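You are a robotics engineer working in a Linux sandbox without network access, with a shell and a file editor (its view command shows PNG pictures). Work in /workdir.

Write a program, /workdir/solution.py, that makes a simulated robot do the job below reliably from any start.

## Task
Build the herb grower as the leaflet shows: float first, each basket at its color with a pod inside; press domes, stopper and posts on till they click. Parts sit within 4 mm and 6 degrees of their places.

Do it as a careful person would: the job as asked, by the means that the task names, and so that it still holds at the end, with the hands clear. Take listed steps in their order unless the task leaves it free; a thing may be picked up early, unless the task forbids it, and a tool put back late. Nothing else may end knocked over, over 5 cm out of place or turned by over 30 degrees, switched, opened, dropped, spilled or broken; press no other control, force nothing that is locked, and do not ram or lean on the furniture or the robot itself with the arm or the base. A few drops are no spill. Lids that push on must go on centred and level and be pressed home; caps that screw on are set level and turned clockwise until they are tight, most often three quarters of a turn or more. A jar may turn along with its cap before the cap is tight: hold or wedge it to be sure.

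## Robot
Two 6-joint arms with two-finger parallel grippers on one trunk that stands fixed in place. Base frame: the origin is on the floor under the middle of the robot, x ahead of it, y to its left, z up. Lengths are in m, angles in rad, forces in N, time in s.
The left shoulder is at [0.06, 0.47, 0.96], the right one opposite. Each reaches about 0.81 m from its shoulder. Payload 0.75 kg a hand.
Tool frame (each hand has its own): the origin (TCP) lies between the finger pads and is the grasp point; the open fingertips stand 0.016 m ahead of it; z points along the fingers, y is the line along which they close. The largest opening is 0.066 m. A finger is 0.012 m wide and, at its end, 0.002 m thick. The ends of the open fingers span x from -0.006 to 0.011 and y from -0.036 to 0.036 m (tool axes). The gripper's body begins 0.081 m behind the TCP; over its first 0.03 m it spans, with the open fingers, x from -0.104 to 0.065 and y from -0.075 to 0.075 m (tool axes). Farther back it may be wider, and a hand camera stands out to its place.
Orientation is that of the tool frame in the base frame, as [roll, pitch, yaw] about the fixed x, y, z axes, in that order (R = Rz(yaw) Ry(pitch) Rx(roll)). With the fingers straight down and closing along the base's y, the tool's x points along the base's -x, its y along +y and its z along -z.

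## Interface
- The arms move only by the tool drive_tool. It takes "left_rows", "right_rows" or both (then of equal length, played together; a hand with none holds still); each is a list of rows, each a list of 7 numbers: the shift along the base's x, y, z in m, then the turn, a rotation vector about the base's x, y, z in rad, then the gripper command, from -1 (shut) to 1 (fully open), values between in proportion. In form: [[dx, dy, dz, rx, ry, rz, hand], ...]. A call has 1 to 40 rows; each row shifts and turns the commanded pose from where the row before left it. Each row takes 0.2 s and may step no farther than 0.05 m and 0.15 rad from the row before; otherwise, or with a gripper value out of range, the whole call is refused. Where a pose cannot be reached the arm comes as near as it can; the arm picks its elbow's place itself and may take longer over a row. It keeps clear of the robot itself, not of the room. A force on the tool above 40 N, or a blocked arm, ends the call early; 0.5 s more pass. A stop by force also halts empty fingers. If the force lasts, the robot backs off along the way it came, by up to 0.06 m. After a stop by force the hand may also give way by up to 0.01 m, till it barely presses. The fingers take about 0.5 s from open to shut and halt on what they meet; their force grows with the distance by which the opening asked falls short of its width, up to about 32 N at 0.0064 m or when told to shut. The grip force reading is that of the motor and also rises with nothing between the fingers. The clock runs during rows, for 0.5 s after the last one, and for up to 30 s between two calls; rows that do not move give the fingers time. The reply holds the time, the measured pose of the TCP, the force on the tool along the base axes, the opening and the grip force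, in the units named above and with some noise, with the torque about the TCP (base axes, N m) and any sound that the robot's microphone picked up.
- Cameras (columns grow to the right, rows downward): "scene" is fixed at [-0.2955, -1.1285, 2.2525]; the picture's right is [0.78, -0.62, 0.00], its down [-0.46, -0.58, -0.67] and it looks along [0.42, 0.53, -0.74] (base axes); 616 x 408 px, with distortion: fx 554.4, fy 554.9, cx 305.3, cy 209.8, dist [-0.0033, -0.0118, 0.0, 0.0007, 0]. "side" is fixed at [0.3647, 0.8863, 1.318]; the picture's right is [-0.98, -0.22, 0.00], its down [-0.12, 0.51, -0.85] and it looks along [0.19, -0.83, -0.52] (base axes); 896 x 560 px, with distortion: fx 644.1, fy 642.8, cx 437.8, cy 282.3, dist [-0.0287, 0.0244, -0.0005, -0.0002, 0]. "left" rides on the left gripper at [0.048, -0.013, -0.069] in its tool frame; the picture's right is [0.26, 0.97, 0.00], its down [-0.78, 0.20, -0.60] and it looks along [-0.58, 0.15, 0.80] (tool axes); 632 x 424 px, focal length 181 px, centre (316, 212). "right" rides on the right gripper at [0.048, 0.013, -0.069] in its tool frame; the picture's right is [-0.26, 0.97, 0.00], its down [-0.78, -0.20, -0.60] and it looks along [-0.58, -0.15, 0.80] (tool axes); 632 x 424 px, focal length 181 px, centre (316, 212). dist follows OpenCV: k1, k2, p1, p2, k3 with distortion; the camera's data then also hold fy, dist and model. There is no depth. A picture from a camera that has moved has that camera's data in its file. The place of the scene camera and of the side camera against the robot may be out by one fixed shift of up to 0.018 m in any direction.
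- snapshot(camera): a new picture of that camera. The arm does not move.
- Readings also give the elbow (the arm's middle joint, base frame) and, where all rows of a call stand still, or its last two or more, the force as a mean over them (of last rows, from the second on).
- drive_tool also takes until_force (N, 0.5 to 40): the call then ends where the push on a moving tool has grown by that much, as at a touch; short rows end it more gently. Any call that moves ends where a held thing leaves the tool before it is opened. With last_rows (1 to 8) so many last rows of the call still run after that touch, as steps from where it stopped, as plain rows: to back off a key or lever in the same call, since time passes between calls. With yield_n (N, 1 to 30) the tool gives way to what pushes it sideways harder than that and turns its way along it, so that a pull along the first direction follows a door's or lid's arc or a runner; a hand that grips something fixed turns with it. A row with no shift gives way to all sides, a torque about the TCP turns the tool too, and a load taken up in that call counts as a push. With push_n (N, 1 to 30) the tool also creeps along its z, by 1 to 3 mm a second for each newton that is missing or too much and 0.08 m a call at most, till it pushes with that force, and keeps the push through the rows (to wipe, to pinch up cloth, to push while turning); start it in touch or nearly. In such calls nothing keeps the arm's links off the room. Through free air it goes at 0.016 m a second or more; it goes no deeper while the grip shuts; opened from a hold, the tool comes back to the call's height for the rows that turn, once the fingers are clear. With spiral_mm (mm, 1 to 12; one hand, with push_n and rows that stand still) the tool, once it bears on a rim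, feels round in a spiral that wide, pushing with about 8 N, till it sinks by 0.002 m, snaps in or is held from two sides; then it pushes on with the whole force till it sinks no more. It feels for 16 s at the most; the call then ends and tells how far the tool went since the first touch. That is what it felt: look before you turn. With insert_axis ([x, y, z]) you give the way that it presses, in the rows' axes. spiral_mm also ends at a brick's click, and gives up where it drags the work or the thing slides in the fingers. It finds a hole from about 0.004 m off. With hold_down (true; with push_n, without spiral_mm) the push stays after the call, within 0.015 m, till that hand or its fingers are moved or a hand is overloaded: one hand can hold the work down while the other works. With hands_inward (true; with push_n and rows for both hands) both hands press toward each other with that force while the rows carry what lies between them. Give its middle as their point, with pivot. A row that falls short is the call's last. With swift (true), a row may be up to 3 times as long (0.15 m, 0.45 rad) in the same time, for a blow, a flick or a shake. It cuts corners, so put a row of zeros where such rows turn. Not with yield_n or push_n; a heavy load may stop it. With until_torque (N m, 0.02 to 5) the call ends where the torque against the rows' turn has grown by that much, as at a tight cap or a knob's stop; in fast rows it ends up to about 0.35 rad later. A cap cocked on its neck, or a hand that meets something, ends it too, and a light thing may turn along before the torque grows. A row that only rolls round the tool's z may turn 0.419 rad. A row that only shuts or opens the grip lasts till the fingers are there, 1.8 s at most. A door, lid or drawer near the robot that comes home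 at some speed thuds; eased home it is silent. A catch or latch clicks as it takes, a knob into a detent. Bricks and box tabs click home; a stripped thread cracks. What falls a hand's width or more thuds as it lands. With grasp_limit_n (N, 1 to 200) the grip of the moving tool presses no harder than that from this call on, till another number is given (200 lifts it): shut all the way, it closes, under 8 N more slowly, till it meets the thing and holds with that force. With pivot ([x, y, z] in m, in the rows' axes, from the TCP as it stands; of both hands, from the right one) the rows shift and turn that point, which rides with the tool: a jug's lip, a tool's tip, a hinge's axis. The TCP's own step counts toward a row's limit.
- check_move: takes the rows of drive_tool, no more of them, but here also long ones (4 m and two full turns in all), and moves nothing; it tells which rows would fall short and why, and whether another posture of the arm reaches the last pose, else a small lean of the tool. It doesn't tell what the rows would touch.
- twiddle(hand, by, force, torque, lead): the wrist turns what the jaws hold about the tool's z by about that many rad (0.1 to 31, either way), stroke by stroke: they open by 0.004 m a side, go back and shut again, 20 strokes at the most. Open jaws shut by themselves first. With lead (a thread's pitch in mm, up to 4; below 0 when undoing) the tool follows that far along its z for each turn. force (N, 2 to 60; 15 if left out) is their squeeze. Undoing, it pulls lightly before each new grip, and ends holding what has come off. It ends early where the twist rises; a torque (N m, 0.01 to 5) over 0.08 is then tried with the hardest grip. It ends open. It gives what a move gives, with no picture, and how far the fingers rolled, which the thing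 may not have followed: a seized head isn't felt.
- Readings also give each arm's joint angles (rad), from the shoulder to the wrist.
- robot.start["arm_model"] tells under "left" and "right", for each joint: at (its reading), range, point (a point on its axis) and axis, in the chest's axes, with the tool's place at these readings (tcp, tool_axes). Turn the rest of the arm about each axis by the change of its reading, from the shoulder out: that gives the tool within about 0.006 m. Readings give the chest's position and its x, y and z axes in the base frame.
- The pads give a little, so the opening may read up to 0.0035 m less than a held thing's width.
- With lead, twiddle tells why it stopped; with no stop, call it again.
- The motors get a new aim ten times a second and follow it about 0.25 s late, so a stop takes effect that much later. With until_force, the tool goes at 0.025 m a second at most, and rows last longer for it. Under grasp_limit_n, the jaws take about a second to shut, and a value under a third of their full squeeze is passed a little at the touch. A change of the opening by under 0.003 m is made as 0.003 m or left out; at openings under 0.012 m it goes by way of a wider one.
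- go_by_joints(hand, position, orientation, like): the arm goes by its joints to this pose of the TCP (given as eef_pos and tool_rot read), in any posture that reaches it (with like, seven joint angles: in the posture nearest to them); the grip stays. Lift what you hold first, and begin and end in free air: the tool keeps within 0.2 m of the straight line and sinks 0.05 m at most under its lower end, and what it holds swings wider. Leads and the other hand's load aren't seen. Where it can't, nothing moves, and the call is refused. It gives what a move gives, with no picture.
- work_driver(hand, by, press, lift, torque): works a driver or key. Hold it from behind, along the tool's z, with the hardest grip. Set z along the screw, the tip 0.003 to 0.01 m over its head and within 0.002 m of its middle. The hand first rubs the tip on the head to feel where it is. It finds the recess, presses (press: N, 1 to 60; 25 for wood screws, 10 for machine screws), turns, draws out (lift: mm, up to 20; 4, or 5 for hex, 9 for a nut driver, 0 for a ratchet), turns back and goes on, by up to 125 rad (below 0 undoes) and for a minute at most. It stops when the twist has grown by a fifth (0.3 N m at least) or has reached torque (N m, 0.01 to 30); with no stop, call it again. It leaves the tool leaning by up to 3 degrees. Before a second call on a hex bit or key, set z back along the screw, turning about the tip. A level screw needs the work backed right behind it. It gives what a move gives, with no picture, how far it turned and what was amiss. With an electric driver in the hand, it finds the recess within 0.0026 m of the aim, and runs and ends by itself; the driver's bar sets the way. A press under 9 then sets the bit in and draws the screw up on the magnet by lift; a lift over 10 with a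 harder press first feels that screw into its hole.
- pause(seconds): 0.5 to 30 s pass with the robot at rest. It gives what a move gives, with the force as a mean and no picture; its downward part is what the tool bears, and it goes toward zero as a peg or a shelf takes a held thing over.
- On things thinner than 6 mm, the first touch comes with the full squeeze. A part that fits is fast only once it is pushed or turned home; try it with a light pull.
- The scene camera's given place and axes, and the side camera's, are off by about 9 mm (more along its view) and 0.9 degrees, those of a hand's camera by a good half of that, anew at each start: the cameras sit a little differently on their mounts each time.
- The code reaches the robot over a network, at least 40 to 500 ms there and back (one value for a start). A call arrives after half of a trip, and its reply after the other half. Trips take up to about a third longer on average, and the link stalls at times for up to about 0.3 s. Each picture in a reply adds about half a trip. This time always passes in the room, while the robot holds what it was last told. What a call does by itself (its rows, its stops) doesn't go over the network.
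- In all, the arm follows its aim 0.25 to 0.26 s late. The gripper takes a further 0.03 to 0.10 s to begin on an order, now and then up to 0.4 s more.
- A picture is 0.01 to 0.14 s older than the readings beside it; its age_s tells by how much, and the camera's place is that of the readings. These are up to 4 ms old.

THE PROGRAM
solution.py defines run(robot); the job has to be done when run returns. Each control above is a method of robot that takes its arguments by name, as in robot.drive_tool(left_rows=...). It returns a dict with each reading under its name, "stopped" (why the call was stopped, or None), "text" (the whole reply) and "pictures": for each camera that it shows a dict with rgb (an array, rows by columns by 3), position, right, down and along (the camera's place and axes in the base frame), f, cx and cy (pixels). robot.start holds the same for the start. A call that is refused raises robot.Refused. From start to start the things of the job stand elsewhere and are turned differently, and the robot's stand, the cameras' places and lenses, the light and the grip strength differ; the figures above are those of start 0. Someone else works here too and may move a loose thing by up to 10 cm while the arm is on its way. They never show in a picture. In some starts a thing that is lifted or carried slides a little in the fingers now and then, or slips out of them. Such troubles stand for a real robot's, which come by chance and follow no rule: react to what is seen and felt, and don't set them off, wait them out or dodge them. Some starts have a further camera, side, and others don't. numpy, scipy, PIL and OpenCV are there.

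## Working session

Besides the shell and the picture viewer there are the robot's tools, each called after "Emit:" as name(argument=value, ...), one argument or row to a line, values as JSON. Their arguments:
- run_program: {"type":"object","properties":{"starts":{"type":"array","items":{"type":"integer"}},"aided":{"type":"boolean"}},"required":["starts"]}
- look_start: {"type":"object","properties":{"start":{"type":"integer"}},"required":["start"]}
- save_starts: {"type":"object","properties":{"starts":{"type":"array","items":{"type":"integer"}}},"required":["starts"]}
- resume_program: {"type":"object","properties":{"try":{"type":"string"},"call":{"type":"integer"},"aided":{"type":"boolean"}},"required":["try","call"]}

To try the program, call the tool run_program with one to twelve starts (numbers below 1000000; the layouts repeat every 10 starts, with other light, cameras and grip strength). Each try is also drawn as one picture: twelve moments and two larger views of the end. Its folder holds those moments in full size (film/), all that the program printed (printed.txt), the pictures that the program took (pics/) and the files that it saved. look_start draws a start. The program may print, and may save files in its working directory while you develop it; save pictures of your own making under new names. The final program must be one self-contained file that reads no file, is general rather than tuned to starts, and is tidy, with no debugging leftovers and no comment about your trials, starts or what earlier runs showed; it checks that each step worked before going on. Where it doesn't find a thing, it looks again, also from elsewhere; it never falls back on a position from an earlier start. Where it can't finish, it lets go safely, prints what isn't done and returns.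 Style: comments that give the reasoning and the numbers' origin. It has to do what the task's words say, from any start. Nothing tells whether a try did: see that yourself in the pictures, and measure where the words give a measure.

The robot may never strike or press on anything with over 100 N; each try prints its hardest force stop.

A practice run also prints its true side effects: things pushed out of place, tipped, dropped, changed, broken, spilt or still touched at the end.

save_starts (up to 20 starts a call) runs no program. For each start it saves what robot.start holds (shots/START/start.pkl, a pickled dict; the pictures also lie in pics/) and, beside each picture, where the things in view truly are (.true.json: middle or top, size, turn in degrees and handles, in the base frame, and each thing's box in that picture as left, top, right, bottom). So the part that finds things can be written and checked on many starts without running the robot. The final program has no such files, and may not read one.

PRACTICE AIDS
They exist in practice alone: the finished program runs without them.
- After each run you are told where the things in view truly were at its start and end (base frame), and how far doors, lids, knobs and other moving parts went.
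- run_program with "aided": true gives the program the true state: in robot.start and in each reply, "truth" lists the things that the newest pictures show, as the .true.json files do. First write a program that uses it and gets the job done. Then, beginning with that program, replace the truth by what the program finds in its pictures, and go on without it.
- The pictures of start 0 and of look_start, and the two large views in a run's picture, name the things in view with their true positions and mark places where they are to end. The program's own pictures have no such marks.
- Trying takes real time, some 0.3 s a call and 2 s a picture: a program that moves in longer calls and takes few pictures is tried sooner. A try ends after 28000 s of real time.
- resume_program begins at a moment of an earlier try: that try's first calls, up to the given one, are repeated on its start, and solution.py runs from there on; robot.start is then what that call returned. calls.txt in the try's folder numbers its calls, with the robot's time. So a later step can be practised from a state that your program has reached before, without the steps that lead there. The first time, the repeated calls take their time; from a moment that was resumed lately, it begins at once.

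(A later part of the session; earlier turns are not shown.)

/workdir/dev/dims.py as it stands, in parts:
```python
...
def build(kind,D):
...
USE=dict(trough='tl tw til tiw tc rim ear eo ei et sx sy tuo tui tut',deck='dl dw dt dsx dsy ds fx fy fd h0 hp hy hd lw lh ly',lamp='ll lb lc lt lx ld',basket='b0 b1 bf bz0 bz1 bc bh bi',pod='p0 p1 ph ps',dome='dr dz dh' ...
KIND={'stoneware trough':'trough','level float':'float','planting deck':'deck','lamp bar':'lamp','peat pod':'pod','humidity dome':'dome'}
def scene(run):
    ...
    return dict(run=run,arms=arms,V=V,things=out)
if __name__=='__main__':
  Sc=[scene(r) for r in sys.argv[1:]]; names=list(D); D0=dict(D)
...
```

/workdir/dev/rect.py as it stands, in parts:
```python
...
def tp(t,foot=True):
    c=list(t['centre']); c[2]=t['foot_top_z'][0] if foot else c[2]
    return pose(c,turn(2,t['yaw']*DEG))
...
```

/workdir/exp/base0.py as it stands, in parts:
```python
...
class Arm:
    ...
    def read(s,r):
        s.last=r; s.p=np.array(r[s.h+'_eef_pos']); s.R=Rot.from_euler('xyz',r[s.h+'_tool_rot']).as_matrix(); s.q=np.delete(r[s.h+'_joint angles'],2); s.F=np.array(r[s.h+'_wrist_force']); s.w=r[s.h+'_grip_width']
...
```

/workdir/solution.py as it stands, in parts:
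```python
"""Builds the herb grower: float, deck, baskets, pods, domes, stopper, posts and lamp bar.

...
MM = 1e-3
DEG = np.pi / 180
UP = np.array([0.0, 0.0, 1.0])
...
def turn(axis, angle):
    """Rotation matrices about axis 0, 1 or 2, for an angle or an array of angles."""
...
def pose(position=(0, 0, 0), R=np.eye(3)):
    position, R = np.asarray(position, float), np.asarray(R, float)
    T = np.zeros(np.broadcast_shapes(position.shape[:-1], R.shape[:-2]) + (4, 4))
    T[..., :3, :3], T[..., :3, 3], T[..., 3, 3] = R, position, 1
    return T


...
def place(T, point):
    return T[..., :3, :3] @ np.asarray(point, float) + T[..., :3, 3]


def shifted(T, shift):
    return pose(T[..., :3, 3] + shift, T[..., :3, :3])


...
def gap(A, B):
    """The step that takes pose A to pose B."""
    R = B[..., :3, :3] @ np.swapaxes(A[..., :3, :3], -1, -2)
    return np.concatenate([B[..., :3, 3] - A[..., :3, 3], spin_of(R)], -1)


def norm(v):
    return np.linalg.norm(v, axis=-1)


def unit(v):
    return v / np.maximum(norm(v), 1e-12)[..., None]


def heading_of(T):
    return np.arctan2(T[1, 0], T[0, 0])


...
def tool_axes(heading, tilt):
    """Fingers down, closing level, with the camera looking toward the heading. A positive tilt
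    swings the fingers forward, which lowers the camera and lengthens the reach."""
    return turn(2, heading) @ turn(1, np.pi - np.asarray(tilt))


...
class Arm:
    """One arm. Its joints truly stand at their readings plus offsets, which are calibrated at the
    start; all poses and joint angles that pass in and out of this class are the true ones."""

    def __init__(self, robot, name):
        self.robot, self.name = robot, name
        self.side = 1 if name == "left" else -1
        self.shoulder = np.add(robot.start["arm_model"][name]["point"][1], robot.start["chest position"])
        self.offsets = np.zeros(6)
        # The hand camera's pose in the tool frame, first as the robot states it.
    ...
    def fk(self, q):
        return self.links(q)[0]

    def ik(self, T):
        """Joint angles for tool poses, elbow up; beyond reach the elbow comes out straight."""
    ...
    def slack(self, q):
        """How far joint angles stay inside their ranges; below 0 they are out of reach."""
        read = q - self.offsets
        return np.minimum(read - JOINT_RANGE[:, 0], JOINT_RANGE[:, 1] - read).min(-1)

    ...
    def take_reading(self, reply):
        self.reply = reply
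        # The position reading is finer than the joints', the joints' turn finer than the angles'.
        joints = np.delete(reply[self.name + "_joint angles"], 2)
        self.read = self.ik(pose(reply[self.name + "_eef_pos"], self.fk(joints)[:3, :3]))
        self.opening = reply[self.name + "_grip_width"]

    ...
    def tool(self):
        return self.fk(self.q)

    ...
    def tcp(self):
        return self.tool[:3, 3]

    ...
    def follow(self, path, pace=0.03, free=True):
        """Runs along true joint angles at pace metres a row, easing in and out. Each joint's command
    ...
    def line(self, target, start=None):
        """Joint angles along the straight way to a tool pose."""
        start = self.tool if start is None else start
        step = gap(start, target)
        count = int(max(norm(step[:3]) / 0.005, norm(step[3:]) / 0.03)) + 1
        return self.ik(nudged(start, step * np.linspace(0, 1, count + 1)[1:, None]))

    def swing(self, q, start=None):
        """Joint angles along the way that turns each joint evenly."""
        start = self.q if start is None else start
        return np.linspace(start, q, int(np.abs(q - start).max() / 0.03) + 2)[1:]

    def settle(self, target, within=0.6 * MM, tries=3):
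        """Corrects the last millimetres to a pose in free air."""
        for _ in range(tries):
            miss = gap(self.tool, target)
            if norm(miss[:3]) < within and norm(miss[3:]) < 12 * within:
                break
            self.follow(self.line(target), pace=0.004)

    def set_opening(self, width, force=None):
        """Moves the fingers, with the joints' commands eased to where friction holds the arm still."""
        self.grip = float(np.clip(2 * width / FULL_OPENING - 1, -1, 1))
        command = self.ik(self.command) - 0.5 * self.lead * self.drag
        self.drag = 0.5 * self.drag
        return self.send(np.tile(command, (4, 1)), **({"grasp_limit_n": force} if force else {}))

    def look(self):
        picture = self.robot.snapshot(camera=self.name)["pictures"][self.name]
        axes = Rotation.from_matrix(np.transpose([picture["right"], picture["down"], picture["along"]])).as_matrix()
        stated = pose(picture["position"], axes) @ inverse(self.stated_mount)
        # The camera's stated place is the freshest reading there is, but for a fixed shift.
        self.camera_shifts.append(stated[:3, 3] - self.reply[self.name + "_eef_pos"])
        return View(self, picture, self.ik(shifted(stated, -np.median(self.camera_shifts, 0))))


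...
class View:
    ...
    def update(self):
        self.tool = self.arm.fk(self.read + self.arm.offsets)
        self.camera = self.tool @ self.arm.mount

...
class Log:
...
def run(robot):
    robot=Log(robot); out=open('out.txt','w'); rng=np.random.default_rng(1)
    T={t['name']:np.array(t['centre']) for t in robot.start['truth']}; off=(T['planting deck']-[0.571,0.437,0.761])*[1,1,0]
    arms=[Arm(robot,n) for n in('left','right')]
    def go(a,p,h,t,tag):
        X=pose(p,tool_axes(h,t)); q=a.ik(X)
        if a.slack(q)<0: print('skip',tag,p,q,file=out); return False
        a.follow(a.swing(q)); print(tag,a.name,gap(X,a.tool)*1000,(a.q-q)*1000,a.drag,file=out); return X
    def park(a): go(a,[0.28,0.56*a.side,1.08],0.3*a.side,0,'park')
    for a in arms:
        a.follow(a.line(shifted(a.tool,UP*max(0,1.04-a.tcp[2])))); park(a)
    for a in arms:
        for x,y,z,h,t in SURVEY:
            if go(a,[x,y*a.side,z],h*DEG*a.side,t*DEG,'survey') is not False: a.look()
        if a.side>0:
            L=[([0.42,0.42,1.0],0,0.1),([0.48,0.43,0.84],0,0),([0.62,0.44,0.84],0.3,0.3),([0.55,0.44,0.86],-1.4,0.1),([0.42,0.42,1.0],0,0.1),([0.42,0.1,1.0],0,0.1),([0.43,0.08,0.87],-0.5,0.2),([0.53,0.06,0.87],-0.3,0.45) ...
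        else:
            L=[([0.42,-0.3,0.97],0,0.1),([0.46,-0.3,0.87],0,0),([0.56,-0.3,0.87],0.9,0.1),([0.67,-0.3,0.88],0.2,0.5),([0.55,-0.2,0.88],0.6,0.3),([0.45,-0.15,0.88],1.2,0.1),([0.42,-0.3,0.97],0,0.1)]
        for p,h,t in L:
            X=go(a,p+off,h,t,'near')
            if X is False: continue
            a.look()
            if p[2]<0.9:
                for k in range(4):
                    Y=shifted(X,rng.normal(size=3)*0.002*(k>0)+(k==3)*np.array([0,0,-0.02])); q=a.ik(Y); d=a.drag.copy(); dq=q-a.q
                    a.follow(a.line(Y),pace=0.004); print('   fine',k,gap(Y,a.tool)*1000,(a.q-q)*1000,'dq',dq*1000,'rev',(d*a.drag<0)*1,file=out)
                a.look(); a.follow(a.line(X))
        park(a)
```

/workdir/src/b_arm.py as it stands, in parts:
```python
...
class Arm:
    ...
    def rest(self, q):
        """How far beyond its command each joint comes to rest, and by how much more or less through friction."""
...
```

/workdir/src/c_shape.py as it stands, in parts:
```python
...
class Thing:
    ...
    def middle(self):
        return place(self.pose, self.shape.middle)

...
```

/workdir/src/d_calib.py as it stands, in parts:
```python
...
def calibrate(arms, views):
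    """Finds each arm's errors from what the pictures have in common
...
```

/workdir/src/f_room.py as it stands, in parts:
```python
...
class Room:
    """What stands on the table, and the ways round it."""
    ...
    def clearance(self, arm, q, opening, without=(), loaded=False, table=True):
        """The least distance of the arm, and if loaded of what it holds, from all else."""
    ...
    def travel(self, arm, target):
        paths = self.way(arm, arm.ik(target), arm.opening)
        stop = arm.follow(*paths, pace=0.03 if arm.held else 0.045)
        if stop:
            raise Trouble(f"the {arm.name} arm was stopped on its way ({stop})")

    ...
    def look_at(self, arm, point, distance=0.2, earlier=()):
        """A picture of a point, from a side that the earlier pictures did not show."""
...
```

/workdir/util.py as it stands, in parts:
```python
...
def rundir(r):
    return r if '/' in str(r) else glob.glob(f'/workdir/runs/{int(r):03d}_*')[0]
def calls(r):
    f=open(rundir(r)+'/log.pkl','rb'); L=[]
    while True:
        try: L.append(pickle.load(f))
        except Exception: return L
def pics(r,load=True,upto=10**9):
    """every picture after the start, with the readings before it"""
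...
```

View /workdir/v/a.png

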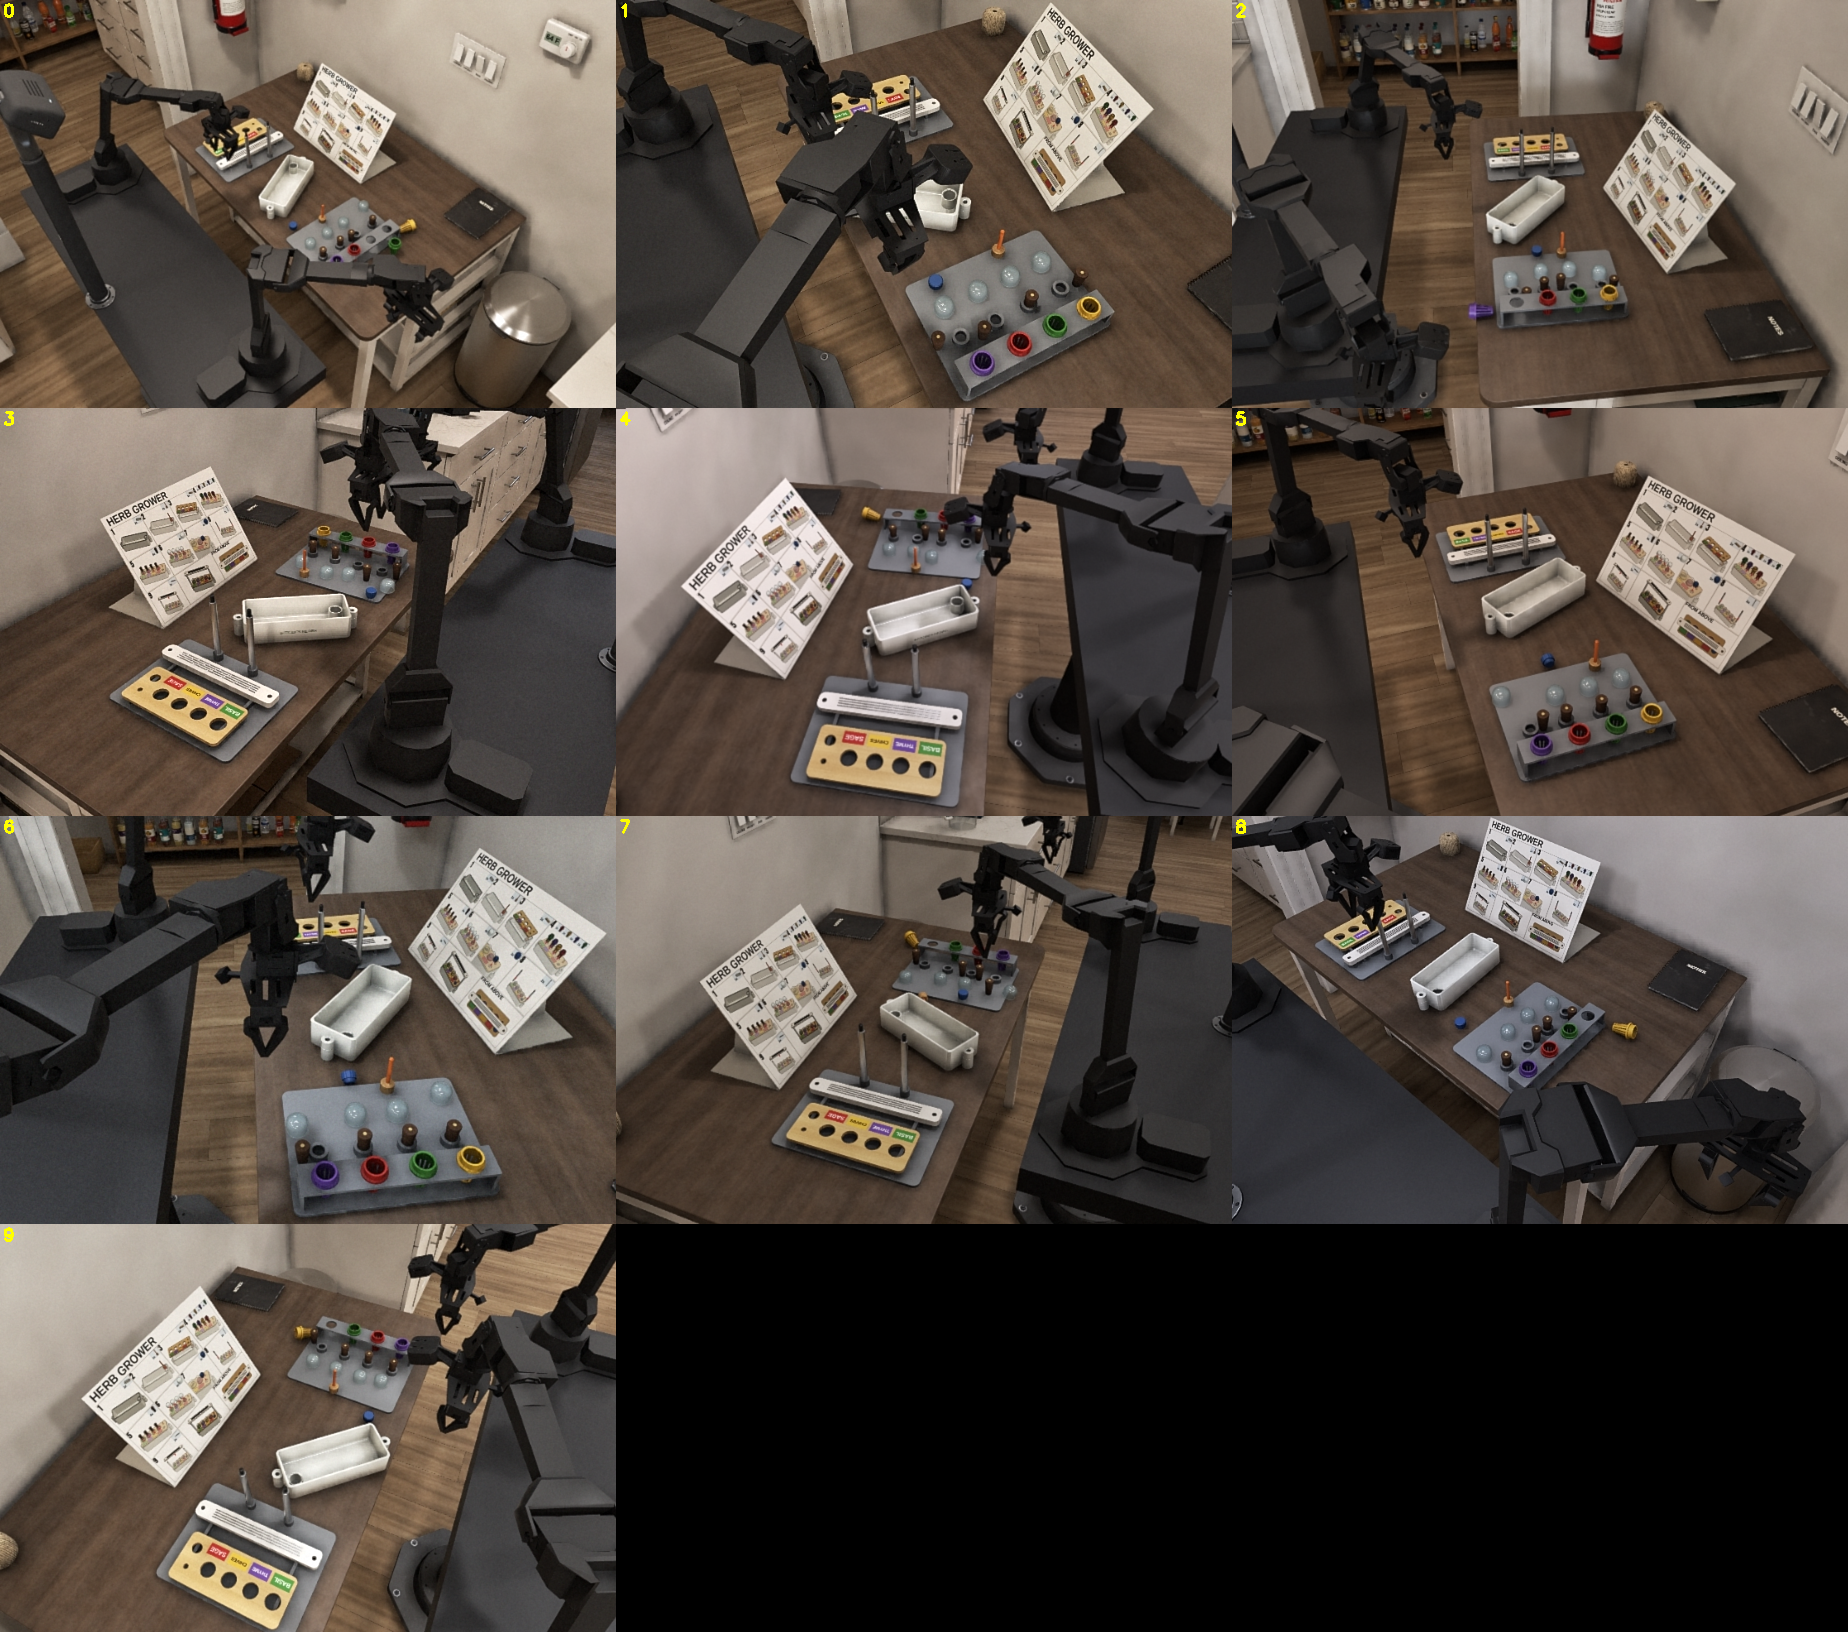

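```bash
cd /workdir; cat > build.sh <<'E'
#!/bin/bash
# build.sh file... : concatenates src/<name>.py or exp/<name>.py into solution.py
cd /workdir; : > solution.py
for n in "$@"; do if [ -f src/$n.py ]; then cat src/$n.py >> solution.py; else cat exp/$n.py >> solution.py; fi; done
python -m py_compile solution.py && wc -l solution.py
E
chmod +x build.sh
cat > exp/e5.py <<'E'

SURVEY = {"left": (1.0, [(.50,.45,0,10),(.53,.47,-60,5),(.57,.48,-110,15),(.48,.37,-160,-15),(.56,.37,65,15),(.51,.40,-20,30),(.52,.29,-80,25),(.45,.18,-35,25),(.44,.13,35,10),(.50,.25,-130,10)]),
          "right": (0.98, [(.49,-.31,0,10),(.55,-.33,75,15),(.52,-.25,130,5),(.45,-.30,170,-20),(.55,-.35,20,35),(.51,-.28,-50,10),(.49,-.19,40,25),(.42,-.12,-15,15),(.47,-.13,105,15),(.42,-.08,55,40)])}
def run(robot):
    robot=Log(robot); out=open('out.txt','w')
    def say(*a): print(*a,file=out,flush=True)
    arms=[Arm(robot,n) for n in('left','right')]
    def park(a): return pose([0.28,0.56*a.side,1.08],tool_axes(0.3*a.side,0))
    for a in arms:
        a.follow(a.line(shifted(a.tool,UP*max(0,1.04-a.tcp[2]))),a.swing(a.ik(park(a)),a.ik(shifted(a.tool,UP*max(0,1.04-a.tcp[2])))),pace=0.045)
    V=[]
    for a in arms:
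        z,L=SURVEY[a.name]
        for x,y,h,t in L:
            X=pose([x,y,z],tool_axes(h*DEG,t*DEG)); s=a.follow(a.swing(a.ik(X)),pace=0.045); say('survey',a.name,gap(X,a.tool)*1000,s); V.append(a.look())
        a.follow(a.swing(a.ik(park(a))),pace=0.045)
    t0=_time.process_time(); cloud,e=calibrate(arms,V); say('cal',len(cloud),e,_time.process_time()-t0,[a.errors*1000 for a in arms],robot.r.start['time_s'],arms[1].reply['time_s'])
    room=Room(); SH={'stoneware trough':TROUGH,'level float':FLOAT,'planting deck':DECK,'lamp bar':LAMP,'peat pod':POD,'humidity dome':DOME}
    for t in robot.start['truth']:
        s=SH.get(t['name'],BASKET); c=np.array(t['centre']); c[2]=t['foot_top_z'][0]+.008*(s is DECK)
        if t['tilt']>10: c[2]=.74
        room.things.append(Thing(t['name'],s,pose(c+[.003,0,0],turn(2,t['yaw']*DEG))))
    by={t.name:t for t in room.things}
    if 'planting deck' in by:
        D=by['planting deck'].pose; tray=pose(place(D,[0,-.062,0])*[1,1,0]+.74*UP,D[:3,:3]); room.things.append(Thing('tray',LARGE_TRAY,tray))
        for x,y in SOCKETS: room.things.append(Thing('post',POST,pose(place(tray,[x*MM,y*MM,.008]))))
    room.clutter=cKDTree(np.vstack([cloud[(cloud[:,0]>.72)&(cloud[:,2]>.83)],[5,5,5]]))
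    for a in arms:
        pts=[t.middle for t in room.things if t.name!='tray' and (t.middle[1]>by['stoneware trough'].middle[1]-.02)==(a.side>0)]
        if a.side>0: pts+=[place(by['stoneware trough'].pose,[x,0,.04]) for x in(-.12,.12)]+[place(by[n].pose,[x,0,0]) for n in('planting deck','lamp bar') if n in by for x in(-.1,.1)]
        mine=[]
        for p in pts:
            t0=_time.process_time()
            try: v=room.look_at(a,p,0.2,[v for v in mine if norm(v.eye-p)<.26]); mine.append(v); say('look',a.name,p,v.tool[:3,3],round(_time.process_time()-t0,2))
            except Trouble as e: say('look',a.name,p,e)
        V+=mine; room.travel(a,park(a))
    t0=_time.process_time(); cloud,e=calibrate(arms,V); say('cal',len(cloud),e,_time.process_time()-t0,[a.errors*1000 for a in arms],arms[1].reply['time_s'])
    a=arms[0]; tr=by['stoneware trough']; mine=[v for v in V if v.arm is a]
    say('fit',fit([tr],mine,[np.diag([4*MM]*3+[.3*DEG]*2+[2*DEG])],room.things),tr.pose[:3,3]*1000,heading_of(tr.pose)/DEG)
    opts=[]
    for end,y,flip,t in itertools.product((-1,1),(-.025,.025),(-1,1),np.arange(0,45,5)*DEG):
        X=pose(place(tr.pose,[end*.1272,y,.062]),tool_axes(heading_of(tr.pose)+flip*np.pi/2,t)); Y=shifted(X,UP*.05)
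        if min(a.slack(a.ik(X)),a.slack(a.ik(Y)))>.03 and room.clearance(a,a.ik(X),.03,[tr])>.01: opts.append((t+.01*norm(X[:3,3]-a.shoulder)-2*(end*tr.pose[1,0]>0),len(opts),X))
    if not opts: return
    X=min(opts)[2]; a.set_opening(.03); room.travel(a,shifted(X,UP*.04)); a.settle(shifted(X,UP*.04)); a.follow(a.line(X),pace=.01); say('at',gap(X,a.tool)*1000)
    def rep(tag,Y): r=robot.pause(seconds=.5); a.take_reading(r); say(tag,gap(Y,a.tool)*1000,a.opening,r['left_wrist_force'],a.heard[-150:].replace('\n','|') if 'sound' in a.heard else '')
    rep('before',X); a.set_opening(0,200); rep('shut',X); a.look()
    for dz in(.01,.02,.03,0):
        Y=shifted(X,UP*dz); a.follow(a.line(Y),pace=.006,free=False); rep(f'lift {dz}',Y); a.look()
    d=unit((a.shoulder-X[:3,3])*[1,1,0])
    for k in(.02,.04,.06,.08):
        Y=shifted(X,d*k); a.follow(a.line(Y),pace=.006,free=False); rep(f'drag {k}',Y)
    a.set_opening(.03); rep('open',Y); a.follow(a.line(shifted(a.tool,UP*.06)),pace=.01); a.set_opening(.066); a.look(); a.follow(a.line(shifted(a.tool,UP*.1+d*.1)),pace=.02)
E
./build.sh a_head b_arm c_shape c_parts c_view d_calib e_fit f_room dev_log e5
cat > dev/fake.py <<'E'
# a kinematic stand-in for the robot, to catch plain bugs before a real try
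import sys,os,pickle,numpy as np,time
sys.path.insert(0,'/workdir'); import util
src=open('/workdir/solution.py').read(); G={}; exec(compile(src,'/workdir/solution.py','exec'),G)
class R:
    class Refused(Exception): pass
    def __init__(s,d):
        s.start=util.calls(d)[0][2]; s.r=dict(s.start); s.a={h:G['Arm'](s,h) for h in('left','right')}; s.T={h:a.fk(a.command) for h,a in s.a.items()}; s.t=0
        s.P=util.pics(d,upto=2)[0]
    def reply(s):
        r=dict(s.r); r.update(stopped=None,text='',pictures={},time_s=s.t)
        for h,a in s.a.items():
            q=a.ik(s.T[h]); q=q+a.rest(q)[0]; r[h+'_eef_pos']=list(a.fk(q)[:3,3]); r[h+'_joint angles']=list(np.insert(q,2,0)); s.__dict__[h]=a.fk(q)
        return r
    def drive_tool(s,**kw):
        for h in s.a:
            for row in kw.get(h+'_rows',[]):
                assert np.linalg.norm(row[:3])<=.05 and np.linalg.norm(row[3:6])<=.15
                s.T[h]=G['nudged'](s.T[h],np.array(row[:6])); s.t+=.2; s.r[h+'_grip_width']=(row[6]+1)*.033
        s.t+=.9; return s.reply()
    def pause(s,seconds): s.t+=seconds; return s.reply()
    def snapshot(s,camera):
        s.reply(); C=s.__dict__[camera]@s.a[camera].stated_mount; p=dict(s.P); p.update(position=C[:3,3],right=C[:3,0],down=C[:3,1],along=C[:3,2]); s.t+=.6
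        return {'pictures':{camera:p}}
if __name__=='__main__':
    os.makedirs('/tmp/f',exist_ok=True); os.chdir('/tmp/f')
    G['calibrate']=lambda a,v:(np.zeros((3,3)),0); G['fit']=lambda *a,**k:0
    r=R('/workdir/runs/'+sys.argv[1]); t=time.time(); G['run'](r); print(open('out.txt').read(),r.t,time.time()-t)
E
python dev/fake.py 006_start2 | cut -c1-200 | tail -60
```

```text
919 solution.py
survey left [ 5.11 -0.59 -2.27  1.6   1.61  0.34] None
survey left [ 1.36  1.44 -2.24 -3.56  8.42 -0.17] None
survey left [ 0.47  1.18 -2.82 -5.42  7.2  -0.47] None
survey left [-2.84 -0.43  5.9  -2.4  -8.86 -7.43] None
survey left [ 1.59  1.12 -2.99  6.05  8.54  8.  ] None
survey left [-2.35  0.73  4.93 -1.96 -6.89  0.9 ] None
survey left [ 1.03 -2.54 -2.44  0.51  8.22 -6.46] None
survey left [-2.34  0.36  5.24 -2.82 -6.42  0.59] None
survey left [ 0.63 -1.85 -3.97  7.36  6.68  1.62] None
survey left [-1.94  1.99  6.63 -1.87 -3.39 -0.48] None
survey right [ 4.58  0.24 -2.73 -2.48 -1.36  0.6 ] None
survey right [ 1.72 -2.26 -2.71  2.66  8.93  0.86] None
survey right [ 0.17  0.42 -2.31 -2.66  7.29  6.03] None
survey right [-2.5  -1.12  5.91  5.23 -5.83  7.23] None
survey right [ 2.95 -1.25 -0.78  3.26  0.27 -9.41] None
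survey right [ 0.35  1.01 -2.07 -8.51  6.38 -1.05] None
survey right [-3.1  -0.18  6.74  6.5  -7.69  4.46] None
survey right [ 0.27  1.17 -3.06 -7.17  4.01 -1.79] None
survey right [ 1.53 -0.82 -3.34 -3.71 10.2   0.22] None
survey right [-2.56 -1.29  6.43  5.22 -5.6  -0.3 ] None
cal 3 0 6.930000000071601e-06 [array([0., 0., 0., 0., 0., 0., 0., 0., 0., 0., 0., 0., 0., 0., 0.]), array([0., 0., 0., 0., 0., 0., 0., 0., 0., 0., 0., 0., 0., 0., 0.])] 0.0 116.40000000000079
look left [0.57 0.   0.77] [0.55 0.03 0.89] 0.02
look left [0.63 0.39 0.77] [0.62 0.4  0.89] 0.04
look left [0.63 0.28 0.77] [0.61 0.31 0.89] 0.03
look left [0.58 0.22 0.83] [0.57 0.23 0.98] 0.02
look left [0.68 0.22 0.83] [0.65 0.24 0.97] 0.02
look left [0.66 0.09 0.78] [0.64 0.12 0.92] 0.03
look left [ 0.49 -0.09  0.78] [ 0.42 -0.08  0.89] 0.02
look left [0.53 0.39 0.76] [0.47 0.35 0.88] 0.03
look left [0.73 0.39 0.76] [0.67 0.42 0.87] 0.02
look left [0.53 0.28 0.76] [0.48 0.32 0.88] 0.03
look left [0.73 0.28 0.76] [0.67 0.31 0.87] 0.02
look right [ 0.65 -0.19  0.79] [ 0.62 -0.21  0.91] 0.02
look right [ 0.66 -0.4   0.78] [ 0.66 -0.41  0.91] 0.02
look right [ 0.54 -0.36  0.77] [ 0.49 -0.42  0.89] 0.03
look right [ 0.42 -0.38  0.77] [ 0.41 -0.31  0.88] 0.04
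look right [ 0.59 -0.33  0.77] [ 0.56 -0.34  0.9 ] 0.02
look right [ 0.74 -0.4   0.78] [ 0.68 -0.42  0.89] 0.02
look right [ 0.63 -0.32  0.77] [ 0.62 -0.32  0.91] 0.03
look right [ 0.59 -0.4   0.78] [ 0.55 -0.4   0.91] 0.03
look right [ 0.76 -0.34  0.77] [ 0.71 -0.38  0.88] 0.02
look right [ 0.5  -0.28  0.76] [ 0.45 -0.24  0.89] 0.03
look right [ 0.59 -0.26  0.76] [ 0.59 -0.27  0.89] 0.03
look right [ 0.66 -0.26  0.76] [ 0.61 -0.22  0.88] 0.03
look right [ 0.74 -0.28  0.76] [ 0.67 -0.31  0.89] 0.02
cal 3 0 8.339999999940062e-06 [array([0., 0., 0., 0., 0., 0., 0., 0., 0., 0., 0., 0., 0., 0., 0.]), array([0., 0., 0., 0., 0., 0., 0., 0., 0., 0., 0., 0., 0., 0., 0.])] 241.79999999999646
fit 0 [575.   1. 740.] -133.0
at [ -3.67  -0.28 -12.75   9.72  18.43  -5.36]
before [ -3.67  -0.28 -12.75   9.72  18.43  -5.36] 0.03 [-0.3, 0.1, 0.6] 
shut [-1.99 -0.84 -9.    7.59 14.67 -5.49] 0.0 [-0.3, 0.1, 0.6] 
lift 0.01 [ 2.89  1.12 12.09 -4.65 -9.47  4.22] 0.0 [-0.3, 0.1, 0.6] 
lift 0.02 [ -3.2    0.51 -11.05  12.11  19.83  -0.93] 0.0 [-0.3, 0.1, 0.6] 
lift 0.03 [  5.55  -0.37  18.14 -12.19 -22.79   4.32] 0.0 [-0.3, 0.1, 0.6] 
lift 0 [ -2.98  -0.24 -10.46   7.97  15.11  -4.4 ] 0.0 [-0.3, 0.1, 0.6] 
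drag 0.02 [  3.3    0.26  12.17  -8.4  -13.96   1.04] 0.0 [-0.3, 0.1, 0.6] 
drag 0.04 [  1.31  -2.48  11.64  -8.1  -13.64  -3.95] 0.0 [-0.3, 0.1, 0.6] 
drag 0.06 [  2.88   0.47  11.13  -7.73 -13.36   1.42] 0.0 [-0.3, 0.1, 0.6] 
drag 0.08 [  1.05  -2.12  10.64  -7.43 -13.04  -3.62] 0.0 [-0.3, 0.1, 0.6] 
open [  2.68  -2.66  14.41  -9.56 -16.81  -3.76] 0.03 [-0.3, 0.1, 0.6] 
 293.59999999999485 1.0603373050689697
```

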